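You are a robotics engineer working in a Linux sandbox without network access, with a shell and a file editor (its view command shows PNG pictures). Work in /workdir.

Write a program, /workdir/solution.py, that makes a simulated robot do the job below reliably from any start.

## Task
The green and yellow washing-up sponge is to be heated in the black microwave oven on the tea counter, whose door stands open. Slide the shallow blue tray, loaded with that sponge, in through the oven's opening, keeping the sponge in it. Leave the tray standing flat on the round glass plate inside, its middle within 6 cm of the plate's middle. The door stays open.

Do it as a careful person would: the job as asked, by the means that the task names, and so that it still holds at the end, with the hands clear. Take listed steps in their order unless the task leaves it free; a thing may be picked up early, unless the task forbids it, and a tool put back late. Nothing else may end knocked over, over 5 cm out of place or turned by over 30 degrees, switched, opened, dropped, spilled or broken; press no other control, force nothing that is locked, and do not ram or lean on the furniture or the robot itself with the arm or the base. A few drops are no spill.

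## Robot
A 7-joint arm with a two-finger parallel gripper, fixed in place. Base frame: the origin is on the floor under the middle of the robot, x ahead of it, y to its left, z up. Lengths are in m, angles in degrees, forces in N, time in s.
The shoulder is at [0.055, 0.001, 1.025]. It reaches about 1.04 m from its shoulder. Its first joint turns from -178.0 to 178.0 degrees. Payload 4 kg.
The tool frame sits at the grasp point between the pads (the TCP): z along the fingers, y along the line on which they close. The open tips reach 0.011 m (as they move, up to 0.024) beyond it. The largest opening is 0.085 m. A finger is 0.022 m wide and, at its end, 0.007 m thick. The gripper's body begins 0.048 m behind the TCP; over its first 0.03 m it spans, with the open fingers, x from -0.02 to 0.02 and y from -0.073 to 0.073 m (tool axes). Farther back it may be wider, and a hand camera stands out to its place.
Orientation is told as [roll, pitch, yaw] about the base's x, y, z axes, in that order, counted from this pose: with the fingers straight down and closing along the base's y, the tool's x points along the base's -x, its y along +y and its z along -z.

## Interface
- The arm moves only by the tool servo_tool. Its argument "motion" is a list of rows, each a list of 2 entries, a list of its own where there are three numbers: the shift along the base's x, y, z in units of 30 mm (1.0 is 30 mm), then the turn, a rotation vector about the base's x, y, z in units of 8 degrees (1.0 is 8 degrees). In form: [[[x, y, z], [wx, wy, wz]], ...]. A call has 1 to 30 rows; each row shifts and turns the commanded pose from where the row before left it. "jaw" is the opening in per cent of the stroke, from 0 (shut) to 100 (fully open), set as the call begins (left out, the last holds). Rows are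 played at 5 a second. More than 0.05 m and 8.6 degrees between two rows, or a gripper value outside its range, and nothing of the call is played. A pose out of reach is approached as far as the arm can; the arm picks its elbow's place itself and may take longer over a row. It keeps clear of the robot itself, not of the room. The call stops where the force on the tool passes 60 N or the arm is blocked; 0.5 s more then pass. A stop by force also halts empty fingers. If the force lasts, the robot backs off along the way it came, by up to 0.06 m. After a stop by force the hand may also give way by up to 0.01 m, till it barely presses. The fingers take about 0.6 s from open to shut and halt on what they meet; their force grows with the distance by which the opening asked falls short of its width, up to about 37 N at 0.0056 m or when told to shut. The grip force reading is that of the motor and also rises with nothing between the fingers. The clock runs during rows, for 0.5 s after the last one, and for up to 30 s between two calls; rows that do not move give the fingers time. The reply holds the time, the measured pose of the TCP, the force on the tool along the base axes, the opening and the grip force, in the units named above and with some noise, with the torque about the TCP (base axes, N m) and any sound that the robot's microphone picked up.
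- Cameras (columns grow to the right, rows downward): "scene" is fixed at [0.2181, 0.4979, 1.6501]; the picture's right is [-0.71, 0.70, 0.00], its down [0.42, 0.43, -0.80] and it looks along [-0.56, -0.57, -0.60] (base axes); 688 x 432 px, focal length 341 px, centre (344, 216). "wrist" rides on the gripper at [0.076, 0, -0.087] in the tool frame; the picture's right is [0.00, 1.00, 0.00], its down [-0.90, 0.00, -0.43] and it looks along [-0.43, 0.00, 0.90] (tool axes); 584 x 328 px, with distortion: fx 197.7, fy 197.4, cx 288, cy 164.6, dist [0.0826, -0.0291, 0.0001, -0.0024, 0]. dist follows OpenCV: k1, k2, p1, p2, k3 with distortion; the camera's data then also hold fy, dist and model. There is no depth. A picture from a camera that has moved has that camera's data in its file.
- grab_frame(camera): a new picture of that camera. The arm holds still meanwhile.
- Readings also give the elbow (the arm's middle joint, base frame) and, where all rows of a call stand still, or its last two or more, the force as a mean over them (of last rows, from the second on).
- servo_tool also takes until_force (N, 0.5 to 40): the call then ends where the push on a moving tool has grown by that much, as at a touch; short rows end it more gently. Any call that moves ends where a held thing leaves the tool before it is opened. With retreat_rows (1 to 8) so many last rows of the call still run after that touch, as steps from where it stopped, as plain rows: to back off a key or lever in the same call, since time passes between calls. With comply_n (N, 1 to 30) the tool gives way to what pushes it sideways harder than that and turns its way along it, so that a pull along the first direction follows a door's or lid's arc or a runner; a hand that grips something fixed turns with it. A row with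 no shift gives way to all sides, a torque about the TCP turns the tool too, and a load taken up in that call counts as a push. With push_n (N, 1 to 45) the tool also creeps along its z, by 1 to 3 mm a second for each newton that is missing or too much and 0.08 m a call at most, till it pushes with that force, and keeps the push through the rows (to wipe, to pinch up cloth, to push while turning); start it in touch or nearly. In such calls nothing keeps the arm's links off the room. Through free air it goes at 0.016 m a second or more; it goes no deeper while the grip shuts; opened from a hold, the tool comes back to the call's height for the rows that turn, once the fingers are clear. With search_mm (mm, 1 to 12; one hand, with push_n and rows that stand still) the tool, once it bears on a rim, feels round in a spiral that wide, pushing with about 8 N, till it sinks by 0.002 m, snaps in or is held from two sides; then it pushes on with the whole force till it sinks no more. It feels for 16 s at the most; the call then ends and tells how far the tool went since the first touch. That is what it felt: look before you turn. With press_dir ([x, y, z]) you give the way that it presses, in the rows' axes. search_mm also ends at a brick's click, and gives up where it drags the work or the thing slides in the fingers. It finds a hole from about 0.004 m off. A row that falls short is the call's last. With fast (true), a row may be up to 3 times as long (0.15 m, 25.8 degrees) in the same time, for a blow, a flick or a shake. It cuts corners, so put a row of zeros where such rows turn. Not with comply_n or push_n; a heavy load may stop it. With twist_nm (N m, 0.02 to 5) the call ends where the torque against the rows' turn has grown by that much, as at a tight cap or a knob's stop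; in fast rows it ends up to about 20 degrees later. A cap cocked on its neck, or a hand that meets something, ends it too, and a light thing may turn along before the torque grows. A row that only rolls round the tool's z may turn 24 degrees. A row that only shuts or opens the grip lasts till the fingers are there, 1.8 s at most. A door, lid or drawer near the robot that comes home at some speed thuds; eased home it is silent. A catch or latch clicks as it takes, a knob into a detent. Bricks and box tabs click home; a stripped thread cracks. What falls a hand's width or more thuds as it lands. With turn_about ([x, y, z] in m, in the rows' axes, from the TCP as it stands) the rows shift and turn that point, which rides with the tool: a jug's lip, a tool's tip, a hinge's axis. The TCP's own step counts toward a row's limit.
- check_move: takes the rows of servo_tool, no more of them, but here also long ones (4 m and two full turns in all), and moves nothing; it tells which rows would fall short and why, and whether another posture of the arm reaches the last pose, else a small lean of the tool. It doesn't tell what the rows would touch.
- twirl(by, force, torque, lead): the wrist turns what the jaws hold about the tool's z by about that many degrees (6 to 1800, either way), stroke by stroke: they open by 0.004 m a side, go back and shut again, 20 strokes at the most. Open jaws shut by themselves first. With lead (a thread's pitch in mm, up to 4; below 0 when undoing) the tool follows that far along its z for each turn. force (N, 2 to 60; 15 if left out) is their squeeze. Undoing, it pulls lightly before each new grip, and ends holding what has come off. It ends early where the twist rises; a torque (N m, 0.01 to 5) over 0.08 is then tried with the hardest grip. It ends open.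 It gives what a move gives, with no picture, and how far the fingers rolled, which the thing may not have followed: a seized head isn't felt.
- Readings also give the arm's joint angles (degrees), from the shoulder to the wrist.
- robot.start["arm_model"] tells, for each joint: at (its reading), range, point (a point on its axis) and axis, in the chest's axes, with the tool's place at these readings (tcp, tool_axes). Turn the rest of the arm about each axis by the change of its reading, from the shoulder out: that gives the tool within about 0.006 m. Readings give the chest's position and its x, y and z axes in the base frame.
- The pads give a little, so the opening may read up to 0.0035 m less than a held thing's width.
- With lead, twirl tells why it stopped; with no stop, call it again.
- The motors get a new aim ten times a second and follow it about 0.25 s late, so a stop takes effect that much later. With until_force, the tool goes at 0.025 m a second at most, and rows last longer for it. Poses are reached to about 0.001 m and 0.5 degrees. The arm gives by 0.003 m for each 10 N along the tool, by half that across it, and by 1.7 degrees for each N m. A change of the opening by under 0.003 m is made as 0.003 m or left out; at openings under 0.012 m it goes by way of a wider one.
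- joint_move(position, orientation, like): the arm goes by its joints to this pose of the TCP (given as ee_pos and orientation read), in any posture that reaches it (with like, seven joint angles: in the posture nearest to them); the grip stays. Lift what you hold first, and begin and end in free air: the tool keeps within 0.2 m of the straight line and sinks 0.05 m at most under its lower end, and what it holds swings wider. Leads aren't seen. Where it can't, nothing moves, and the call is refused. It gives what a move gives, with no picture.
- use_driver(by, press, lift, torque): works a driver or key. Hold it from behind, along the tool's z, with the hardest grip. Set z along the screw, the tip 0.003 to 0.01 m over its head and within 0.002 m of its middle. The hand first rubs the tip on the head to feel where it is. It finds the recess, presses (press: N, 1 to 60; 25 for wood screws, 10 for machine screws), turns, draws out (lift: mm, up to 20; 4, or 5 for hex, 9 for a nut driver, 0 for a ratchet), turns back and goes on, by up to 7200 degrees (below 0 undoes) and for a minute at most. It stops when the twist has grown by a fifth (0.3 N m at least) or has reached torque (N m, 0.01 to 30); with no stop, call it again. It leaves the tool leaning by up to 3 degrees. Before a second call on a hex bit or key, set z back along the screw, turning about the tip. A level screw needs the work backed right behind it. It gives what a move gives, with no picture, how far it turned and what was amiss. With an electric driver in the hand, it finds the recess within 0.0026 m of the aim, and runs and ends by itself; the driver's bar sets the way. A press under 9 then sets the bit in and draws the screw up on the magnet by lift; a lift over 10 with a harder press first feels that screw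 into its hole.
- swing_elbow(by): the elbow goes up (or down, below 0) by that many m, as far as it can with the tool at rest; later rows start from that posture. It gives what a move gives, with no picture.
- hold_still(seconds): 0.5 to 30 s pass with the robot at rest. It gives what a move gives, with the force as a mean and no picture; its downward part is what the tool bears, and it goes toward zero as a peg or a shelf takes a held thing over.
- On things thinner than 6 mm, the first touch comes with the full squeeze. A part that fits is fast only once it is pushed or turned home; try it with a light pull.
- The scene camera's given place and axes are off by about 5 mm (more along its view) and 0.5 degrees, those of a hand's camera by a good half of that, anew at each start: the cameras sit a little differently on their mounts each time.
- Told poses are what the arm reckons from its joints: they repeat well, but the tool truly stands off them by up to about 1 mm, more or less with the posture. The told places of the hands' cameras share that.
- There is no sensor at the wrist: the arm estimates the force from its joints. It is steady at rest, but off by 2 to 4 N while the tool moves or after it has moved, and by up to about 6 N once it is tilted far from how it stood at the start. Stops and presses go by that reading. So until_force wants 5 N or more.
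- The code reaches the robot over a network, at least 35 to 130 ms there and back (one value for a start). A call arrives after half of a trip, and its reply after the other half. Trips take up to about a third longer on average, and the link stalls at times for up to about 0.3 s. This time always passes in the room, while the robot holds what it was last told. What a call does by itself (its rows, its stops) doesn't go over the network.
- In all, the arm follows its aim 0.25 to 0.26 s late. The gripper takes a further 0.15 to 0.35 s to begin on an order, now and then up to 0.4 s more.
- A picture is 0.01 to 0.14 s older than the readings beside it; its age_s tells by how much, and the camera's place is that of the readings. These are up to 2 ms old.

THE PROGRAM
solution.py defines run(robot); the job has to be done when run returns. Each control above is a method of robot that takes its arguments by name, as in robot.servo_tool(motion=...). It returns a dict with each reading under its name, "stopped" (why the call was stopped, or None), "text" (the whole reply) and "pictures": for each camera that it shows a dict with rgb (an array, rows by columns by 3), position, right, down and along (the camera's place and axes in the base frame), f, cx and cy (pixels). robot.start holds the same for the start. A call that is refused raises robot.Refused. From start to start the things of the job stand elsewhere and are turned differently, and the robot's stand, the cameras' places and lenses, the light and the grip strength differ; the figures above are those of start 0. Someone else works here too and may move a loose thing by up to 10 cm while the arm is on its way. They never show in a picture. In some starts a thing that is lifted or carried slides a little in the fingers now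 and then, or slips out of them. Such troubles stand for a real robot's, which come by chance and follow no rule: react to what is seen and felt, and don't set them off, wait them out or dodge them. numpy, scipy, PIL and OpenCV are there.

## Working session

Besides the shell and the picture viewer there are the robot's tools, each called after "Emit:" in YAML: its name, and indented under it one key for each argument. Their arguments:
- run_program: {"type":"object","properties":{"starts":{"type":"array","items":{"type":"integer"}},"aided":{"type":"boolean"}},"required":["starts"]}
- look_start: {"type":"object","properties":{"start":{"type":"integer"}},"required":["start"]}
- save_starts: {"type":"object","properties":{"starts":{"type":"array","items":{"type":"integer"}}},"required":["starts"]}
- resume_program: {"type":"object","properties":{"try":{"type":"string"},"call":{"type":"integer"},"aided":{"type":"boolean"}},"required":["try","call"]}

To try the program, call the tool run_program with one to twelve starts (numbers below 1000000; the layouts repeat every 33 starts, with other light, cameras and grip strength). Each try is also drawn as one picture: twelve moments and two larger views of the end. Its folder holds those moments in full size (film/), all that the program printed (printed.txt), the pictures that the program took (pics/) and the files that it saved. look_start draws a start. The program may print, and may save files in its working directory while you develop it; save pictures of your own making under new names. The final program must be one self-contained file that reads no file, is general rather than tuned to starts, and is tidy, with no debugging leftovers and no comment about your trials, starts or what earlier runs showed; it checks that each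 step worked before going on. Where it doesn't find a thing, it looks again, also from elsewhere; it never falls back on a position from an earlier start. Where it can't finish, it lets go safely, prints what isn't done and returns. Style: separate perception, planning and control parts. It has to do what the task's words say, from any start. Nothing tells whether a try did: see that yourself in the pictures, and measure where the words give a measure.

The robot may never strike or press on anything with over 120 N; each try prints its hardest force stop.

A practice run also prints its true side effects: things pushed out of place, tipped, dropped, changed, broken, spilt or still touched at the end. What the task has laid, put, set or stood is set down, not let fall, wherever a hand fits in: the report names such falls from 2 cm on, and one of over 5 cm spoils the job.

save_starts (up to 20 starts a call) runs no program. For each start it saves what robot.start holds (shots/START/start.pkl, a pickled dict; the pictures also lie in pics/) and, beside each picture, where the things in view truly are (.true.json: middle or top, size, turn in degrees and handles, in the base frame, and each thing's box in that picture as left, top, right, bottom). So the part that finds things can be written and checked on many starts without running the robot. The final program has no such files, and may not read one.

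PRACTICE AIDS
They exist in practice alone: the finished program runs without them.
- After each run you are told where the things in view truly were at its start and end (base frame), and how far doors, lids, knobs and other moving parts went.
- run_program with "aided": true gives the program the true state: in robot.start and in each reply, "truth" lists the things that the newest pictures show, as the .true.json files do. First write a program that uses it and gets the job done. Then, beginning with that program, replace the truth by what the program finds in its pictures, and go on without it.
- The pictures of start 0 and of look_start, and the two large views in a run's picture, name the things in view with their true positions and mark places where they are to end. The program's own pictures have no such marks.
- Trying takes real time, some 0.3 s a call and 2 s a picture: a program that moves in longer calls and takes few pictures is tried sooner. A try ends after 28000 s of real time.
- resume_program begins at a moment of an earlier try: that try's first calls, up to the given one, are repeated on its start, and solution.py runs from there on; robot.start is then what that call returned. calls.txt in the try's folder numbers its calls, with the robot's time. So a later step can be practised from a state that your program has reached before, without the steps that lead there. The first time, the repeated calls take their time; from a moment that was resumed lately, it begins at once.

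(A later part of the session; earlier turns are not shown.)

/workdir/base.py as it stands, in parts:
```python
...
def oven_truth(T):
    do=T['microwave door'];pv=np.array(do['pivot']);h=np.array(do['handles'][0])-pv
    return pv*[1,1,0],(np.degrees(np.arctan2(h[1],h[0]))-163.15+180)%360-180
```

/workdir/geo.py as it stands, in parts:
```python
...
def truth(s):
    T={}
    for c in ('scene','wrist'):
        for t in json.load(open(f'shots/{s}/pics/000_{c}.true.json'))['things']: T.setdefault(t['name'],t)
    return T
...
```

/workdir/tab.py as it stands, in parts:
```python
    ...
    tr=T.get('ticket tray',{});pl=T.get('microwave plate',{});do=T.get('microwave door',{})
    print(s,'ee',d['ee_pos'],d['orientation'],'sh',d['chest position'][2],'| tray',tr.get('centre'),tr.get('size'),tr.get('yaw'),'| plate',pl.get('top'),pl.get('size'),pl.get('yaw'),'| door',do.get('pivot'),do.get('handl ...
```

View /workdir/v/a.jpg

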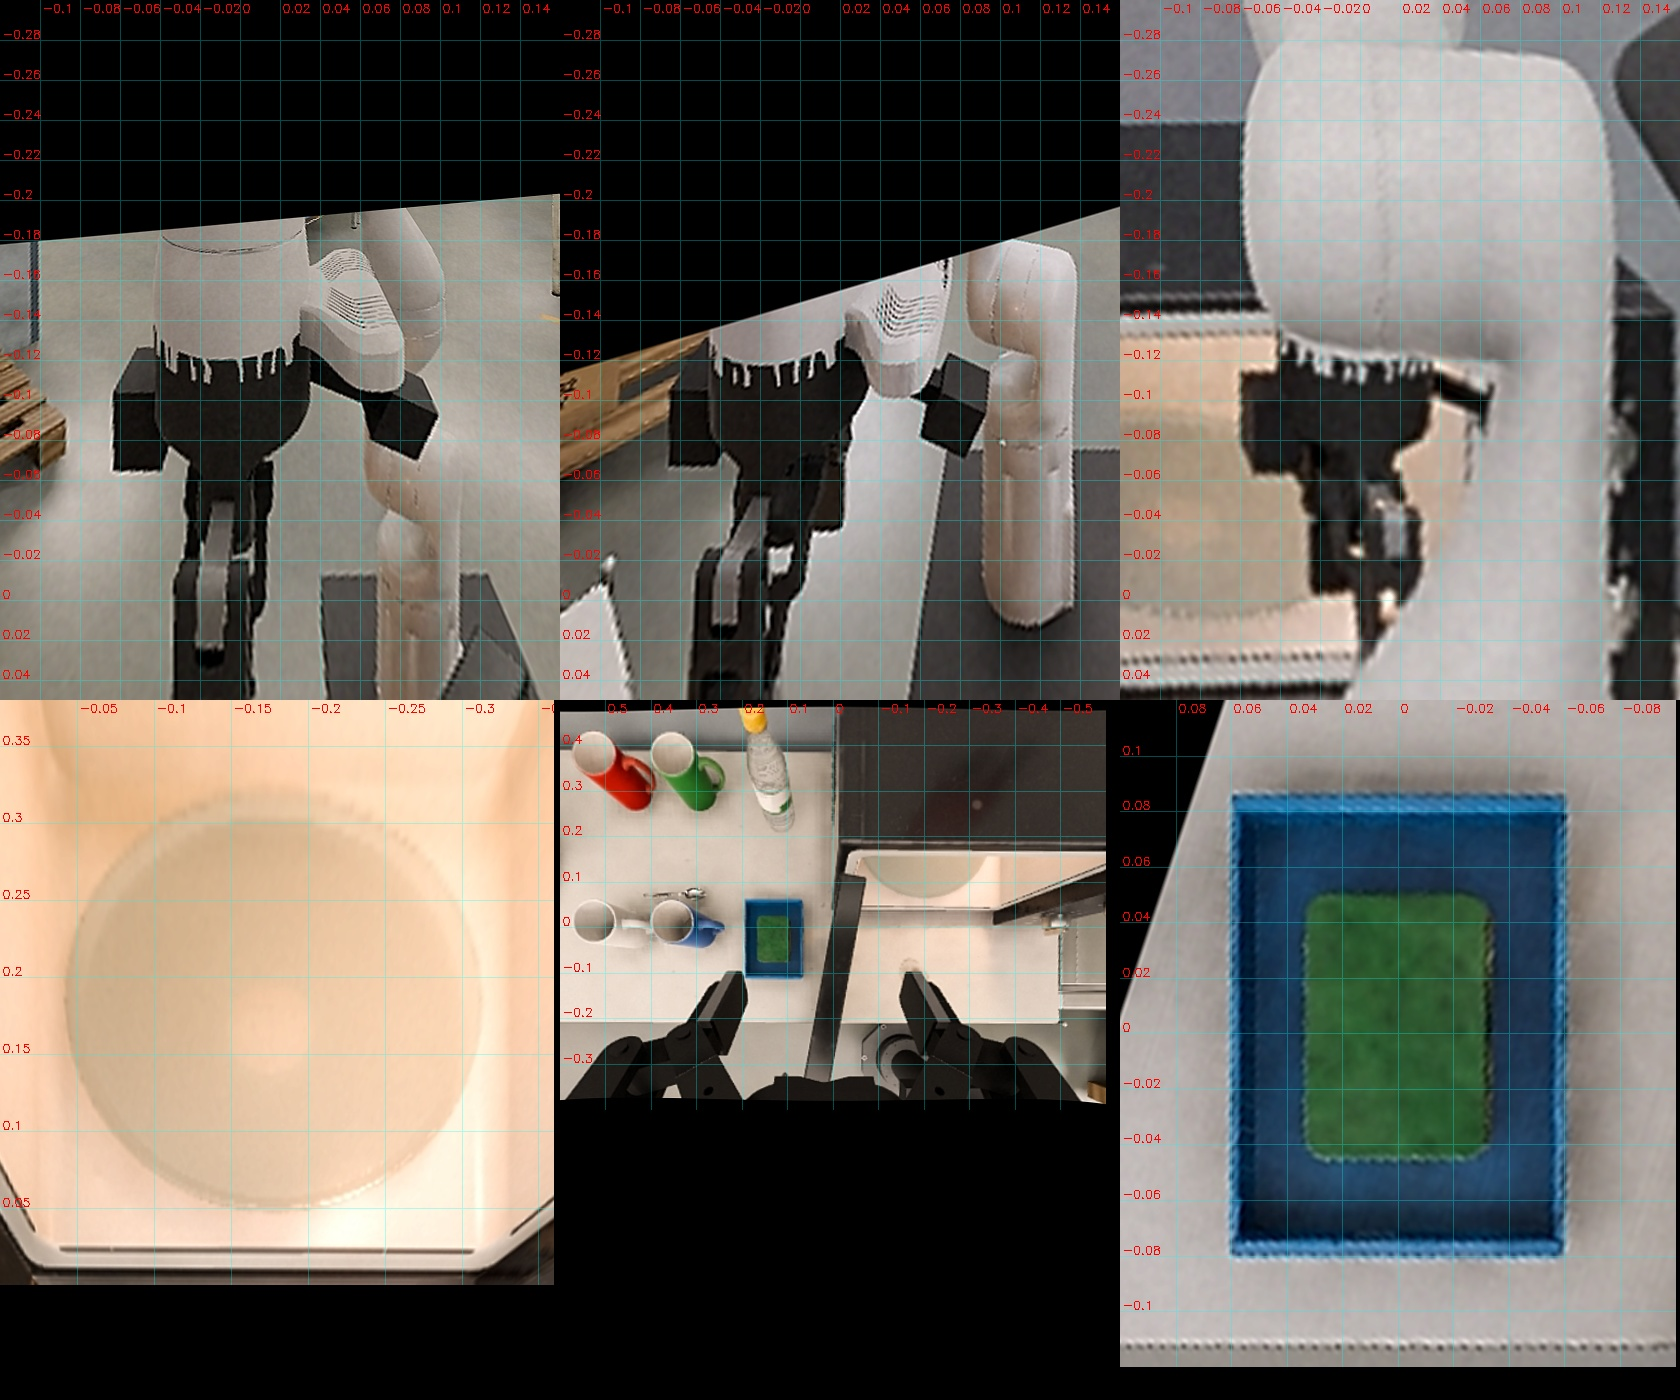

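```bash
cd /workdir; mkdir -p src; cat > src/a_common.py <<'E'
"""Put the blue tray with the sponge on the glass plate of the open microwave oven.

The hand pinches a side wall of the tray at a low dip, so that hand and camera fit through the
opening. Lengths are in m and angles in degrees; a "frame" is a 4 x 4 rigid transform.
"""
import itertools

import cv2
import numpy as np
from scipy import ndimage
from scipy.optimize import least_squares
from scipy.spatial.transform import Rotation

# ======================================================================================
# Geometry and the shapes of the things
# ======================================================================================


class Unfinished(Exception):
    """The job cannot be carried on; the message says why."""


def turn(axis, degrees):
    """Rotation matrices about axis 0, 1 or 2 for an angle or an array of angles."""
    angle = np.radians(degrees)
    i, j = (axis + 1) % 3, (axis + 2) % 3
    matrix = np.zeros(np.shape(angle) + (3, 3))
    matrix[..., axis, axis] = 1
    matrix[..., i, i] = matrix[..., j, j] = np.cos(angle)
    matrix[..., j, i] = np.sin(angle)
    matrix[..., i, j] = -matrix[..., j, i]
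    return matrix


def frame(position, axes=np.eye(3)):
    result = np.eye(4)
    result[:3, :3], result[:3, 3] = axes, position
    return result


def level_frame(position, yaw):
    return frame(position, turn(2, yaw))


def apply(transform, points):
    return np.asarray(points, float) @ transform[:3, :3].T + transform[:3, 3]


def inverse(transform):
    return np.linalg.inv(transform)


def wrap(degrees):
    return (degrees + 180) % 360 - 180


def yaw_of(transform):
    return np.degrees(np.arctan2(transform[1, 0], transform[0, 0]))


def tilt_of(transform):
    return np.degrees(np.arccos(np.clip(transform[2, 2], -1, 1)))


def corners(box):
    """The eight corners of a box given as its x, y and z ranges."""
    return np.array(list(itertools.product(*box)), float)


# Oven frame: origin on the counter under the door's hinge, x into the oven, y to the left.
OVEN_FRONT, OVEN_BACK, OVEN_RIGHT, OVEN_BOTTOM, OVEN_TOP = 0.033, 0.355, -0.452, 0.014, 0.264
OPENING_Y, OPENING_Z = (-0.331, -0.030), (0.038, 0.242)
BODY = ((OVEN_FRONT, OVEN_BACK), (OVEN_RIGHT, 0.0), (OVEN_BOTTOM, OVEN_TOP))
PANEL = ((0.002, OVEN_FRONT), (OVEN_RIGHT, -0.345), (OVEN_BOTTOM, OVEN_TOP))
DIALS = ((-0.030, 0.002), (-0.425, -0.380), (0.075, 0.215))
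DOOR = ((0.0, 0.028), (-0.345, 0.0), (OVEN_BOTTOM, 0.262))
DOOR_HANDLE = ((-0.047, 0.0), (-0.326, -0.309), (0.055, 0.227))
DOOR_OPEN = 100.0
PLATE_MIDDLE, PLATE_RADIUS = np.array([0.179, -0.181, 0.052]), 0.135
COUNTER = ((-0.21, 0.39), (-0.50, 1.00), (-0.04, 0.0))

# Tray frame: origin in the middle of its underside, x along its length.
TRAY_HALF, TRAY_HEIGHT, TRAY_WALL = np.array([0.08, 0.06]), 0.03, 0.004
TRAY = ((-0.08, 0.08), (-0.06, 0.06), (0.0, TRAY_HEIGHT))
SPONGE = ((-0.045, 0.045), (-0.03, 0.03), (0.0, 0.03))
E
cat > src/c_plan.py <<'E'


# ======================================================================================
# Planning. A "pose" is (x, y, z, heading, dip, roll) of the tool in the oven frame.
# ======================================================================================

LEVEL_TOOL = np.array([[0.0, 0, 1], [0, -1, 0], [1, 0, 0]])  # fingers along x, camera on top
POSE_SCALE = np.array([1, 1, 1, 0.003, 0.003, 0.003])  # metres that a degree is worth
LOW_DIP = 26.0


def mirrored(balls):
    return np.array(sorted({(x, s * y, z, r) for x, y, z, r in balls for s in (1, -1)}))


# Balls (x, y, z, radius) in the tool frame that cover the nearly shut hand and the wrist.
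FINGER_BALLS = mirrored([(0, 0.008, 0.013, 0.013), (0, 0.008, -0.005, 0.014),
                         (0, 0.020, -0.028, 0.021)])
HAND_BALLS = mirrored([
    (0, 0.035, -0.050, 0.021), (0, 0.048, -0.068, 0.020), (0, 0, -0.075, 0.030),
    (0, 0.012, -0.100, 0.038), (0, 0, -0.130, 0.042), (0, 0, -0.160, 0.045),
    (0, 0, -0.190, 0.046), (0, 0, -0.220, 0.046), (0, 0, -0.250, 0.050),
    (0, 0, -0.280, 0.058), (0, 0, -0.310, 0.066),
    (-0.043, 0.005, -0.090, 0.015), (-0.043, 0.005, -0.106, 0.015),
    (0.079, 0, -0.099, 0.021), (0.060, 0, -0.150, 0.020), (0.060, 0.030, -0.150, 0.020)])
TRAY_BALLS = np.array(
    [(x, y, 0.015, 0.015) for x in np.linspace(-0.066, 0.066, 5)
     for y in np.linspace(-0.046, 0.046, 4)] + [(*point, 0.0) for point in corners(TRAY)])


def pose_axes(poses):
    poses = np.asarray(poses, float)
    return turn(2, poses[..., 3]) @ turn(0, poses[..., 5]) @ turn(1, poses[..., 4]) @ LEVEL_TOOL


def pose_frame(pose):
    return frame(pose[:3], pose_axes(pose))


def frame_pose(tool):
    heading, roll, dip = Rotation.from_matrix(tool[:3, :3] @ LEVEL_TOOL.T).as_euler("ZXY", True)
    return np.array([*tool[:3, 3], heading, dip, roll])


def shifted(pose, ahead=0.0, up=0.0):
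    return pose + np.r_[turn(2, pose[3]) @ [ahead, 0, up], 0, 0, 0]


def densify(path, step=0.005):
    """Poses along a path, no farther apart than the step."""
    result = [np.asarray(path[0], float)]
    for pose in path[1:]:
        change = pose - result[-1]
        change[3] = wrap(change[3])
        count = int(np.linalg.norm(change * POSE_SCALE) / step) + 1
        result.extend(result[-1] + np.outer(np.arange(1, count + 1) / count, change))
    return np.array(result)


class Kinematics:
    """The arm with its elbow up. The "branch" is the sign of the wrist's bend, joint 6."""

    def __init__(self, start):
        model = start["arm_model"]
        points = np.array(model["point"]) + start["chest position"]
        self.shoulder = np.array([*points[0, :2], points[1, 2]])
        self.upper = np.linalg.norm(points[3] - points[1])
        self.fore = np.linalg.norm(points[5] - points[3])
        self.hand = np.linalg.norm(np.subtract(model["tcp"], model["point"][5]))
        self.limits = np.array(model["range"])

    def solve(self, position, axes, branch):
        """Joint angles, elbow, wrist and the room left to the joints' ends (as a length)."""
        wrist = position - self.hand * axes[..., 2]
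        x, y, z = np.moveaxis(wrist - self.shoulder, -1, 0)
        reach = np.sqrt(x * x + y * y + z * z)
        cosine = (reach ** 2 - self.upper ** 2 - self.fore ** 2) / (2 * self.upper * self.fore)
        fold = np.arccos(np.clip(cosine, -1, 1))
        lean = np.arctan2(np.hypot(x, y), z) - np.arctan2(
            self.fore * np.sin(fold), self.upper + self.fore * np.cos(fold))
        swing, lean, fold = np.degrees([np.arctan2(y, x), lean, fold])
        upper_axes = turn(2, swing) @ turn(1, lean)
        rest = np.swapaxes(upper_axes @ turn(1, fold), -1, -2) @ axes
        twist, bend, spin = np.degrees([
            -np.arctan2(branch * rest[..., 1, 2], branch * rest[..., 0, 2]),
            branch * np.arccos(np.clip(rest[..., 2, 2], -1, 1)),
            np.arctan2(branch * rest[..., 2, 1], branch * rest[..., 2, 0])])
        joints = np.stack([swing, lean, 0 * lean, fold, twist, bend, spin], -1)
        spare = np.minimum(joints - self.limits[:, 0], self.limits[:, 1] - joints)
        room = (spare * [0.002, 0.002, 1, 0.004, 0.001, 0.003, 0.001]).min(-1)
        room = np.minimum(room, self.upper + self.fore - reach)
        room = np.minimum(room, 0.002 * (np.abs(bend) - 4))
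        return joints, self.shoulder + self.upper * upper_axes[..., 2], wrist, room


def box_distance(x, y, z, box):
    gaps = [np.maximum(low - value, value - high) for value, (low, high) in zip((x, y, z), box)]
    outside = np.sqrt(sum(np.maximum(gap, 0) ** 2 for gap in gaps))
    return outside + np.minimum(np.maximum(np.maximum(gaps[0], gaps[1]), gaps[2]), 0)


class Planner:
    """Finds grips and paths that keep the arm, the hand and its load clear of the room."""

    LOW, HIGH, CELL = np.array([-0.65, -0.65, 0.0]), np.array([0.40, 0.70, 0.50]), 0.005
    WANTED = 0.045

    def __init__(self, kinematics, oven, door_angle):
        self.kinematics, self.oven = kinematics, oven
        self.shoulder = apply(inverse(oven), kinematics.shoulder)
        self.random = np.random.default_rng(0)
        x, y, z = np.ix_(*(np.arange(low, high, self.CELL, dtype=np.float32)
                           for low, high in zip(self.LOW, self.HIGH)))
        depth, width, _ = BODY
        boxes = [PANEL, DIALS, (depth, width, (-0.1, OPENING_Z[0])),
                 (depth, width, (OPENING_Z[1], OVEN_TOP)),
                 (depth, (OVEN_RIGHT, OPENING_Y[0]), (0, OVEN_TOP)),
                 (depth, (OPENING_Y[1], 0), (0, OVEN_TOP)),
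                 ((OVEN_BACK - 0.035, OVEN_BACK), width, (0, OVEN_TOP)),
                 ((PLATE_MIDDLE[0] - PLATE_RADIUS, OVEN_BACK), width, (0, PLATE_MIDDLE[2]))]
        (cos, sin, _) = turn(2, door_angle)[:, 0].astype(np.float32)
        swung = (cos * x - sin * y, sin * x + cos * y, z)
        self.fixed = np.minimum(box_distance(*swung, DOOR), box_distance(*swung, DOOR_HANDLE))
        for box in boxes:
            self.fixed = np.minimum(self.fixed, box_distance(x, y, z, np.float32(box)))
        self.field = self.fixed

    def set_clutter(self, points):
        """Take these points of loose things (oven frame) as obstacles."""
        cells = np.round((points - self.LOW) / self.CELL).astype(int)
        cells = cells[((cells >= 0) & (cells < self.fixed.shape)).all(1)]
        self.field = self.fixed.copy()
        if len(cells):
            low = np.maximum(cells.min(0) - 25, 0)
            part = self.field[tuple(map(slice, low, cells.max(0) + 26))]
            free = np.ones(part.shape, bool)
            free[tuple((cells - low).T)] = False
            np.minimum(part, (ndimage.distance_transform_edt(free) - 0.5) * self.CELL, out=part)

    def distance(self, points):
        cells = np.moveaxis((points - self.LOW) / self.CELL, -1, 0)
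        return ndimage.map_coordinates(self.field, cells, order=1, mode="nearest")

    def room(self, poses, branch, held=None):
        """Least room at each pose for the hand, the arm, the joints and a held tray."""
        poses = np.asarray(poses, float)
        position, axes = poses[..., :3], pose_axes(poses)

        def placed(balls):
            return position[..., None, :] + balls[:, :3] @ np.swapaxes(axes, -1, -2)

        balls = np.vstack([FINGER_BALLS, HAND_BALLS])
        centres = placed(balls)
        parts = [(self.distance(centres) - balls[:, 3]).min(-1),
                 2 * (centres[..., 2] - balls[:, 3]).min(-1)]
        _, elbow, wrist, joint_room = self.kinematics.solve(
            apply(self.oven, position), self.oven[:3, :3] @ axes, branch)
        links = [elbow + share * (end - elbow) for end, shares in (
            (wrist, (0, 0.2, 0.4, 0.6, 0.8)), (self.kinematics.shoulder, (0.2, 0.4, 0.6)))
            for share in shares]
        links = apply(inverse(self.oven), np.stack(links, -2))
        parts += [self.distance(links).min(-1) - 0.06, joint_room]
        if held is not None:
            load = placed(apply(held, TRAY_BALLS[:, :3]))
            parts.append((self.distance(load) - TRAY_BALLS[:, 3]).min(-1))
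        return np.stack(parts, -1)

    def path_room(self, path, branch, held=None):
        return self.room(densify(path), branch, held).min()

    def route(self, start, goal, branch, held=None):
        """A short, roomy path, or None. With a tray held, the dip is not free."""
        goal = goal.copy()
        goal[3] = start[3] + wrap(goal[3] - start[3])
        ends = self.room([start, goal], branch, held).min()
        if self.path_room([start, goal], branch, held) > min(0.025, ends - 0.001):
            return [start, goal]
        best, best_room = None, min(0.008, ends - 0.003)
        for height in (OVEN_TOP + 0.08, 0.0, OVEN_TOP + 0.12):
            seed = start + np.outer([0, 0.1, 0.5, 0.9, 1], goal - start)
            seed[1:4, 2] = np.maximum(seed[1:4, 2], height)
            seed[[0, 4], 2] = (seed[[0, 4], 2] + seed[[1, 3], 2]) / 2
            path = self.improve(start, seed, goal, branch, held)
            room = self.path_room(path, branch, held)
            if room > best_room:
                best, best_room = path, room
            if best is not None and best_room > min(0.018, ends - 0.003):
                break
        return best

    def improve(self, start, vias, goal, branch, held, count=70):
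        """Cross-entropy search over the via poses."""
        spread = np.tile([0.03, 0.03, 0.03, 12, 8 if held is None else 0, 0], (len(vias), 1))
        shares = (np.arange(7)[:, None] + 0.5) / 7
        best = vias
        for _ in range(32):
            tries = vias + spread * self.random.standard_normal((count,) + vias.shape)
            tries[0], tries[1] = best, vias
            paths = np.concatenate([np.tile(start, (count, 1, 1)), tries,
                                    np.tile(goal, (count, 1, 1))], 1)
            legs = np.diff(paths, axis=1)
            lengths = np.linalg.norm(legs * POSE_SCALE, axis=-1)
            poses = paths[:, :-1, None] + shares * legs[:, :, None]
            lack = np.maximum(1 - self.room(poses, branch, held) / self.WANTED, 0)
            strain = 1 + 30 * (lack ** 3).sum(-1)
            if held is not None:
                middle = poses[..., 0] + pose_axes(poses)[..., 0, :] @ held[:3, 3]
                strain += 40 * np.maximum(COUNTER[0][0] + 0.09 - middle, 0)
            cost = ((lengths + 0.03) * strain.mean(-1) + 2 * lengths ** 2).sum(1)
            elite = tries[np.argsort(cost)[:count // 6]]
            spread = 0.7 * spread + 0.3 * np.sqrt(((elite - vias) ** 2).mean(0))
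            best, vias = elite[0], elite.mean(0)
        return [start, *best, goal]


def wall_grip(tray, quarter, side, dip, along=None):
    """The pose that pinches the left (side 1) or right (-1) wall, seen along a quarter turn."""
    length, width = TRAY_HALF[::1 if quarter % 2 == 0 else -1]
    heading = wrap(yaw_of(tray) + 90 * quarter)
    sin, cos = np.sin(np.radians(dip)), abs(np.cos(np.radians(dip)))
    if along is None:
        along = max(-0.022, 0.058 - length)
    height = 0.010 + 0.024 * sin + 0.011 * cos
    position = tray[:3, 3] + turn(2, heading) @ [along, side * (width - TRAY_WALL / 2), height]
    return np.array([*position, heading, dip, 0.0])


def holding(tray, held):
    """The pose at which a held tray has the given frame."""
    return frame_pose(tray @ inverse(held))


def entry_path(held, heading):
    """From before the opening down and in, until the tray hangs just over the plate."""
    yaw = heading - holding(np.eye(4), held)[3]
    nose = apply(level_frame([0, 0, 0], yaw), corners(TRAY))[:, 0].max()
    x, y, z = PLATE_MIDDLE
    places = [(OVEN_FRONT - nose - 0.015, y, z + 0.10), (0.02, y, z + 0.04),
              (0.07, y, z + 0.013), (x - 0.02, y, z + 0.011)]
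    return [holding(level_frame(place, yaw), held) for place in places]
E
cat > t1.py <<'E'
import time,pickle,sys
exec(open('src/a_common.py').read()+open('src/c_plan.py').read())
from geo import truth,oven_truth
for s in range(33):
    T=truth(s);o,yaw=oven_truth(T);oven=level_frame(o+[0,0,.9],yaw)
    d=pickle.load(open(f'shots/{s}/start.pkl','rb'));K=Kinematics(d)
    t0=time.time();P=Planner(K,oven,100)
    tray=inverse(oven)@level_frame(np.array(T['ticket tray']['centre'])-[0,0,.015],yaw)
    m=tray[:3,3]+[.02,.169,0]
    pts=[m+[.039*np.cos(a),.039*np.sin(a),z] for a in np.arange(0,6.3,.1) for z in np.arange(0,.096,.005)]+[m+[0,y,z] for y in np.arange(-.077,0,.005) for z in np.arange(0.02,.09,.005)]
    P.set_clutter(np.array(pts));t1=time.time()
    g=wall_grip(tray,0,1,LOW_DIP);held=inverse(pose_frame(g))@tray
    if s==0: print(K.solve(np.array(d['ee_pos']),np.diag([-1.,1,-1]),1)[0],d['joint angles'])
    e=entry_path(held,0)
    print(s,'grip',P.room(g,-1).round(3),P.room(g,1)[3].round(3),'entry',P.room(densify(e),-1,held).min(0).round(3),P.room(densify(e),1,held).min(0)[3].round(3),end=' ')
    r=P.route(shifted(g,up=.03),e[0],-1,held)
    print('route',None if r is None else P.room(densify(r),-1,held).min(0).round(3),'%.1f %.1f'%(t1-t0,time.time()-t1))
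    if s in (0,5): print(np.array(r))
E
python3 t1.py
```

```text
[-102.5983    9.6745    0.       83.7389   -0.       86.5865  -77.4017] [-102.7, 9.8, 0.2, 83.6, 0.0, 86.7, -77.1]
0 grip [0.026 0.023 0.073 0.054] 0.009 entry [0.009 0.149 0.062 0.035 0.011] 0.001 route [0.023 0.083 0.076 0.031 0.026] 0.2 0.6
[[ -0.1428   0.1803   0.0604   0.      26.       0.    ]
 [ -0.1308   0.1933   0.2583  -9.7383  26.       0.    ]
 [ -0.109    0.1677   0.3359 -10.402   26.       0.    ]
 [ -0.1101   0.0357   0.3503 -12.5795  26.       0.    ]
 [ -0.1181  -0.1024   0.3037 -15.5054  26.       0.    ]
 [ -0.1027  -0.1382   0.1949 -17.6314  26.       0.    ]
 [ -0.084   -0.123    0.1824   0.      26.       0.    ]]
1 grip [0.025 0.023 0.084 0.053] 0.01 entry [0.009 0.149 0.064 0.028 0.011] -0.002 route [0.02  0.083 0.085 0.028 0.024] 0.2 0.6
2 grip [0.025 0.023 0.077 0.085] 0.015 entry [0.009 0.149 0.061 0.037 0.011] 0.004 route [0.025 0.083 0.078 0.028 0.032] 0.2 0.7
3 grip [0.015 0.023 0.013 0.093] 0.015 entry [0.009 0.149 0.062 0.035 0.011] 0.001 route [0.015 0.083 0.016 0.029 0.03 ] 0.2 0.7
4 grip [0.022 0.023 0.087 0.1  ] 0.02 entry [0.009 0.149 0.063 0.034 0.011] -0.0 route [0.022 0.083 0.088 0.031 0.029] 0.2 0.6
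5 grip [ 0.017  0.023 -0.026  0.066] 0.066 entry [0.009 0.149 0.094 0.068 0.011] 0.039 route [ 0.017  0.083 -0.026  0.033  0.03 ] 0.2 0.7
[[-0.0643  0.1799  0.0604  0.     26.      0.    ]
 [-0.1643  0.1901  0.0678 -8.9809 26.      0.    ]
 [-0.0978  0.1981  0.3156 12.9928 26.      0.    ]
 [-0.1069  0.075   0.3558  4.7417 26.      0.    ]
 [-0.1192 -0.0548  0.328  -1.7317 26.      0.    ]
 [-0.118  -0.1122  0.2502 -0.4212 26.      0.    ]
 [-0.084  -0.123   0.1824  0.     26.      0.    ]]
6 grip [0.023 0.023 0.062 0.091] 0.03 entry [0.009 0.149 0.072 0.038 0.011] 0.006 route [0.023 0.083 0.063 0.038 0.031] 0.2 0.7
7 grip [0.014 0.023 0.01  0.082] 0.013 entry [0.009 0.149 0.062 0.028 0.011] 0.0 route [0.014 0.083 0.013 0.027 0.03 ] 0.2 0.7
8 grip [0.009 0.023 0.038 0.099] 0.023 entry [0.009 0.149 0.072 0.037 0.011] 0.006 route [0.009 0.083 0.04  0.038 0.009] 0.2 0.7
9 grip [0.024 0.023 0.063 0.1  ] 0.023 entry [0.009 0.149 0.068 0.034 0.011] -0.001 route [0.024 0.083 0.064 0.032 0.031] 0.2 0.7
10 grip [ 0.014  0.023 -0.028  0.068] 0.065 entry [0.009 0.149 0.093 0.063 0.011] 0.038 route [ 0.014  0.083 -0.028  0.031  0.03 ] 0.2 0.7
11 grip [0.027 0.023 0.086 0.083] 0.029 entry [0.009 0.149 0.076 0.046 0.011] 0.013 route [0.019 0.083 0.089 0.046 0.02 ] 0.2 0.7
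12 grip [ 0.022  0.023 -0.009  0.067] 0.067 entry [0.009 0.149 0.094 0.065 0.011] 0.041 route [ 0.022  0.083 -0.009  0.034  0.03 ] 0.2 0.7
13 grip [0.024 0.023 0.099 0.063] 0.012 entry [0.009 0.149 0.065 0.033 0.011] -0.004 route [0.024 0.083 0.099 0.03  0.021] 0.2 1.4
14 grip [0.027 0.023 0.097 0.07 ] 0.012 entry [0.009 0.149 0.064 0.031 0.011] -0.002 route [0.02  0.083 0.096 0.03  0.022] 0.2 0.7
15 grip [0.025 0.023 0.092 0.091] 0.022 entry [0.009 0.149 0.072 0.04  0.011] 0.006 route [0.025 0.083 0.095 0.041 0.021] 0.2 1.4
16 grip [0.023 0.023 0.078 0.08 ] 0.039 entry [0.009 0.149 0.082 0.045 0.011] 0.023 route [0.023 0.083 0.08  0.058 0.022] 0.3 1.3
17 grip [0.019 0.023 0.017 0.084] 0.014 entry [0.009 0.149 0.063 0.03  0.011] -0.001 route [0.019 0.083 0.02  0.027 0.03 ] 0.2 0.6
18 grip [0.024 0.023 0.076 0.097] 0.025 entry [0.009 0.149 0.067 0.033 0.011] -0.002 route [0.024 0.083 0.077 0.031 0.03 ] 0.2 0.6
19 grip [0.026 0.023 0.055 0.076] 0.044 entry [0.009 0.149 0.084 0.052 0.011] 0.026 route [0.022 0.083 0.056 0.055 0.026] 0.2 0.6
20 grip [0.026 0.023 0.097 0.088] 0.016 entry [0.009 0.149 0.067 0.032 0.011] -0.002 route [0.019 0.083 0.097 0.031 0.021] 0.2 0.6
21 grip [0.023 0.023 0.079 0.09 ] 0.032 entry [0.009 0.149 0.071 0.038 0.011] 0.004 route [0.023 0.083 0.081 0.037 0.029] 0.2 0.6
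22 grip [0.023 0.023 0.074 0.1  ] 0.021 entry [0.009 0.149 0.066 0.033 0.011] -0.005 route [0.023 0.083 0.075 0.029 0.031] 0.2 0.6
23 grip [0.017 0.023 0.003 0.088] 0.041 entry [0.009 0.149 0.079 0.044 0.011] 0.019 route [0.017 0.083 0.004 0.059 0.03 ] 0.2 0.6
24 grip [0.022 0.023 0.036 0.071] 0.057 entry [0.009 0.149 0.087 0.055 0.011] 0.031 route [0.022 0.083 0.039 0.039 0.029] 0.2 0.6
25 grip [0.027 0.023 0.095 0.101] 0.02 entry [0.009 0.149 0.069 0.027 0.011] 0.001 route [0.02  0.083 0.095 0.031 0.022] 0.2 0.6
26 grip [0.024 0.023 0.091 0.097] 0.025 entry [0.009 0.149 0.066 0.033 0.011] -0.005 route [0.024 0.083 0.091 0.029 0.031] 0.2 0.7
27 grip [0.022 0.023 0.019 0.095] 0.031 entry [0.009 0.149 0.074 0.042 0.011] 0.009 route [0.022 0.083 0.021 0.044 0.031] 0.2 0.6
28 grip [0.024 0.023 0.071 0.08 ] 0.013 entry [0.009 0.149 0.06  0.034 0.011] 0.006 route None 0.2 1.9
29 grip [0.001 0.023 0.016 0.071] 0.054 entry [0.009 0.149 0.092 0.063 0.011] 0.037 route [0.001 0.083 0.016 0.031 0.001] 0.2 0.6
30 grip [0.023 0.023 0.036 0.071] 0.056 entry [0.009 0.149 0.086 0.056 0.011] 0.028 route [0.023 0.083 0.042 0.044 0.029] 0.2 0.6
31 grip [0.021 0.023 0.016 0.095] 0.031 entry [0.009 0.149 0.074 0.042 0.011] 0.009 route [0.021 0.083 0.018 0.045 0.031] 0.2 0.7
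32 grip [0.021 0.023 0.    0.078] 0.049 entry [0.009 0.149 0.085 0.053 0.011] 0.028 route [0.021 0.083 0.001 0.053 0.03 ] 0.2 0.6
```

```bash
cd /workdir; cat > src/d_arm.py <<'E'


# ======================================================================================
# Control
# ======================================================================================


class Arm:
    """Moves the tool through frames given in the base frame and keeps the last readings."""

    ROW_TIME, SHIFT_UNIT, TURN_UNIT, STROKE = 0.2, 0.03, 8.0, 0.085
    REST = [[0, 0, 0], [0, 0, 0]]

    def __init__(self, robot):
        self.robot, self.reading = robot, robot.start

    @property
    def tool(self):
        axes = Rotation.from_euler("xyz", self.reading["orientation"], True).as_matrix()
        return frame(self.reading["ee_pos"], axes @ np.diag([-1.0, 1, -1]))

    @property
    def joints(self):
        return np.array(self.reading["joint angles"])

    @property
    def branch(self):
        return 1 if self.joints[5] > 0 else -1

    @property
    def opening(self):
        return self.reading["gripper_width"]

    @staticmethod
    def change(first, second):
        twist = Rotation.from_matrix(second[:3, :3] @ first[:3, :3].T).as_rotvec(degrees=True)
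        return second[:3, 3] - first[:3, 3], twist

    def rows(self, frames):
        steps = [self.change(*pair) for pair in zip([self.tool, *frames], frames)]
        return [[(shift / self.SHIFT_UNIT).tolist(), (twist / self.TURN_UNIT).tolist()]
                for shift, twist in steps]

    def is_at(self, goal, slack=1.0):
        shift, twist = self.change(self.tool, goal)
        return np.linalg.norm(shift) < 0.005 * slack and np.linalg.norm(twist) < 2 * slack

    def timed(self, frames, speed):
        """One frame for each row, with a soft start and a soft end."""
        frames = [self.tool, *frames]
        steps = [self.change(*pair) for pair in zip(frames, frames[1:])]
        marks = np.cumsum([0] + [max(np.linalg.norm(shift), 0.005 * np.linalg.norm(twist), 1e-6)
                                 for shift, twist in steps])
        count = int(marks[-1] / (speed * self.ROW_TIME)) + 3
        pace = np.minimum(np.minimum(np.arange(count), np.arange(count)[::-1]) + 1, 3)
        result = []
        for place in np.interp(np.cumsum(pace) / pace.sum() * marks[-1], marks, range(len(marks))):
            leg = min(int(place), len(steps) - 1)
            shift, twist = (part * (place - leg) for part in steps[leg])
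            axes = Rotation.from_rotvec(twist, degrees=True).as_matrix() @ frames[leg][:3, :3]
            result.append(frame(frames[leg][:3, 3] + shift, axes))
        return result

    def follow(self, frames, speed, **options):
        """Go through the frames; tell whether the last one was reached without a stop."""
        frames = self.timed(frames, speed)
        for first in range(0, len(frames), 30):
            part = frames[first:first + 30]
            self.reading = self.robot.servo_tool(motion=self.rows(part), **options)
            if self.reading["stopped"] or not self.is_at(part[-1]):
                return False
        return True

    def can_follow(self, frames):
        return "would fall short" not in self.robot.check_move(motion=self.rows(frames))

    def take_posture(self, goal, joints):
        angles = Rotation.from_matrix(goal[:3, :3] @ np.diag([-1.0, 1, -1])).as_euler("xyz", True)
        self.reading = self.robot.joint_move(
            position=goal[:3, 3].tolist(), orientation=angles.tolist(), like=joints.tolist())
        return self.is_at(goal, 2)

    def raise_elbow(self):
        self.reading = self.robot.swing_elbow(by=0.1)

    def open_to(self, opening):
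        self.reading = self.robot.servo_tool(motion=[self.REST] * 4,
                                             jaw=100 * opening / self.STROKE)

    def picture(self, camera="wrist"):
        reply = self.robot.grab_frame(camera=camera)
        if "ee_pos" in reply:
            self.reading = reply
        return reply["pictures"][camera]
E
cat > src/z_dev.py <<'E'

import pickle
np.set_printoptions(precision=4,suppress=True,linewidth=200)
class Spy:
    def __init__(s,robot):
        s.r=robot;s.start=robot.start;s.Refused=robot.Refused;s.truth={};s.n=0;s.k=0;s.last=s.start;s.upd(s.start)
    def upd(s,r):
        for x in r.get('truth') or []: s.truth[x['name']]=x
        if 'ee_pos' in r: s.last=r
    def __getattr__(s,name):
        def call(**k):
            r=getattr(s.r,name)(**k);s.upd(r);s.k+=1
            known=('stopped','text','t','ee_pos','orientation','force','ft_torque','gripper_width','grasp_force','joint angles','elbow',"joints allow a turn about the tool's z of",'chest position','chest axes','truth','pictures','mean force')
            tr=[(x['centre'],x['yaw'],x['tilt']) for x in r.get('truth') or [] if x['name']=='ticket tray']
            if name=='grab_frame':
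                p=dict(r['pictures'][k['camera']]);p.update(cam=k['camera'],truth=dict(s.truth),reading={a:b for a,b in s.last.items() if a not in('pictures','truth')})
                pickle.dump(p,open('snap%02d.pkl'%s.n,'wb'));print('  #%d snap%02d'%(s.k,s.n),k['camera'],*tr);s.n+=1
            elif 'ee_pos' in r:
                print('  #%d'%s.k,name[:5],len(k.get('motion',[])),'t',r['t'],r['ee_pos'],'q',[round(x) for x in r['joint angles']],'F',r['force'],'w',r['gripper_width'],r['grasp_force'],*tr,r['stopped'] or '',{a:b for a,b in r.items() if a not in known} or '')
            else: print('  #%d'%s.k,name,r['text'][:200])
            return r
        return call
_run=run
def run(robot): _run(Spy(robot))
E
cat > src/x_aided.py <<'E'

def run(robot):
    arm=Arm(robot);K=Kinematics(robot.start);T=robot.truth
    do=T['microwave door'];pv=np.array(do['pivot']);h=np.array(do['handles'][0])-pv
    oven=level_frame([pv[0],pv[1],.9],np.degrees(np.arctan2(h[1],h[0]))-163.15)
    P=Planner(K,oven,100)
    def hub(az,dip,rad,z,br):
        f=frame(K.shoulder*[1,1,0]+turn(2,az)@[rad,0,z],pose_axes([0,0,0,az,dip,0]))
        return f,K.solve(f[:3,3],f[:3,:3],br)[0]
    def tray():
        arm.picture();t=T['ticket tray']
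        return inverse(oven)@level_frame(np.array(t['centre'])-[0,0,.015],t['yaw'])
    def here(): return frame_pose(inverse(oven)@arm.tool)
    def go(path,speed,**k): return arm.follow([oven@pose_frame(p) for p in densify(path,.03)[1:]],speed,**k)
    t=arm.tool;az=arm.joints[0];d=t[:3,3]-K.shoulder;az=np.degrees(np.arctan2(d[1],d[0]))
    up=t.copy();up[2,3]=max(t[2,3],1.2)
    tilt=turn(2,az)@turn(1,-30)@turn(2,-az)
    arm.follow([up,frame([*t[:2,3],1.33],tilt@t[:3,:3])],.15)
    arm.take_posture(*hub(az,40,.48,1.36,1));arm.picture();arm.picture('scene')
    tr=tray();d=(oven@tr)[:3,3]-K.shoulder;az=np.degrees(np.arctan2(d[1],d[0]))
    arm.take_posture(*hub(az,40,.55,1.33,1));tr=tray()
    arm.take_posture(*hub(az+10,5,.58,1.28,-1))
    g=wall_grip(tr,0,1,LOW_DIP)
    if P.room(g,-1).min()<.015: print('tight');return
    go(P.route(here(),shifted(g,-.04,.2),-1),.15);tr=tray();g=wall_grip(tr,0,1,LOW_DIP)
    arm.raise_elbow()
    go(P.route(here(),shifted(g,-.06,.08),-1),.15);tr=tray();g=wall_grip(tr,0,1,LOW_DIP)
    print('tray',tr[:3,3],yaw_of(tr))
    if P.room(g,-1).min()<.015: print('tight');return
    arm.open_to(.022)
    go([here(),shifted(g,0,.035)],.1);tray()
    go([here(),g],.025,until_force=10);tr=tray()
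    arm.open_to(0);tray();arm.picture('scene')
    held=inverse(pose_frame(g))@tr
    go([here(),shifted(g,0,.03)],.04);tray();arm.picture('scene')
    e=entry_path(held,0);r=P.route(here(),e[0],-1,held)
    arm.can_follow([oven@pose_frame(p) for p in r[1:]+e[1:]])
    ok=go(r,.12);tray();arm.picture('scene')
    if not ok: print(arm.reading['text']);return
    go([here()]+e[1:3],.05);tray()
    go([here()]+e[3:],.025,until_force=10);tray();arm.picture('scene')
    go([here(),shifted(e[-1],0,-.011)],.01,until_force=7);tray()
    arm.open_to(.018);tray()
    p=here()
    go([p,shifted(p,0,.012),shifted(p,-.03,.018),shifted(p,-.06,.026),shifted(p,-.09,.03)],.025,until_force=10);tray()
    go([here(),shifted(p,-.18,.08)],.08);arm.open_to(.085);tray()
E
cat src/a_common.py src/c_plan.py src/d_arm.py src/x_aided.py src/z_dev.py > solution.py
```

```text
(no output)
```

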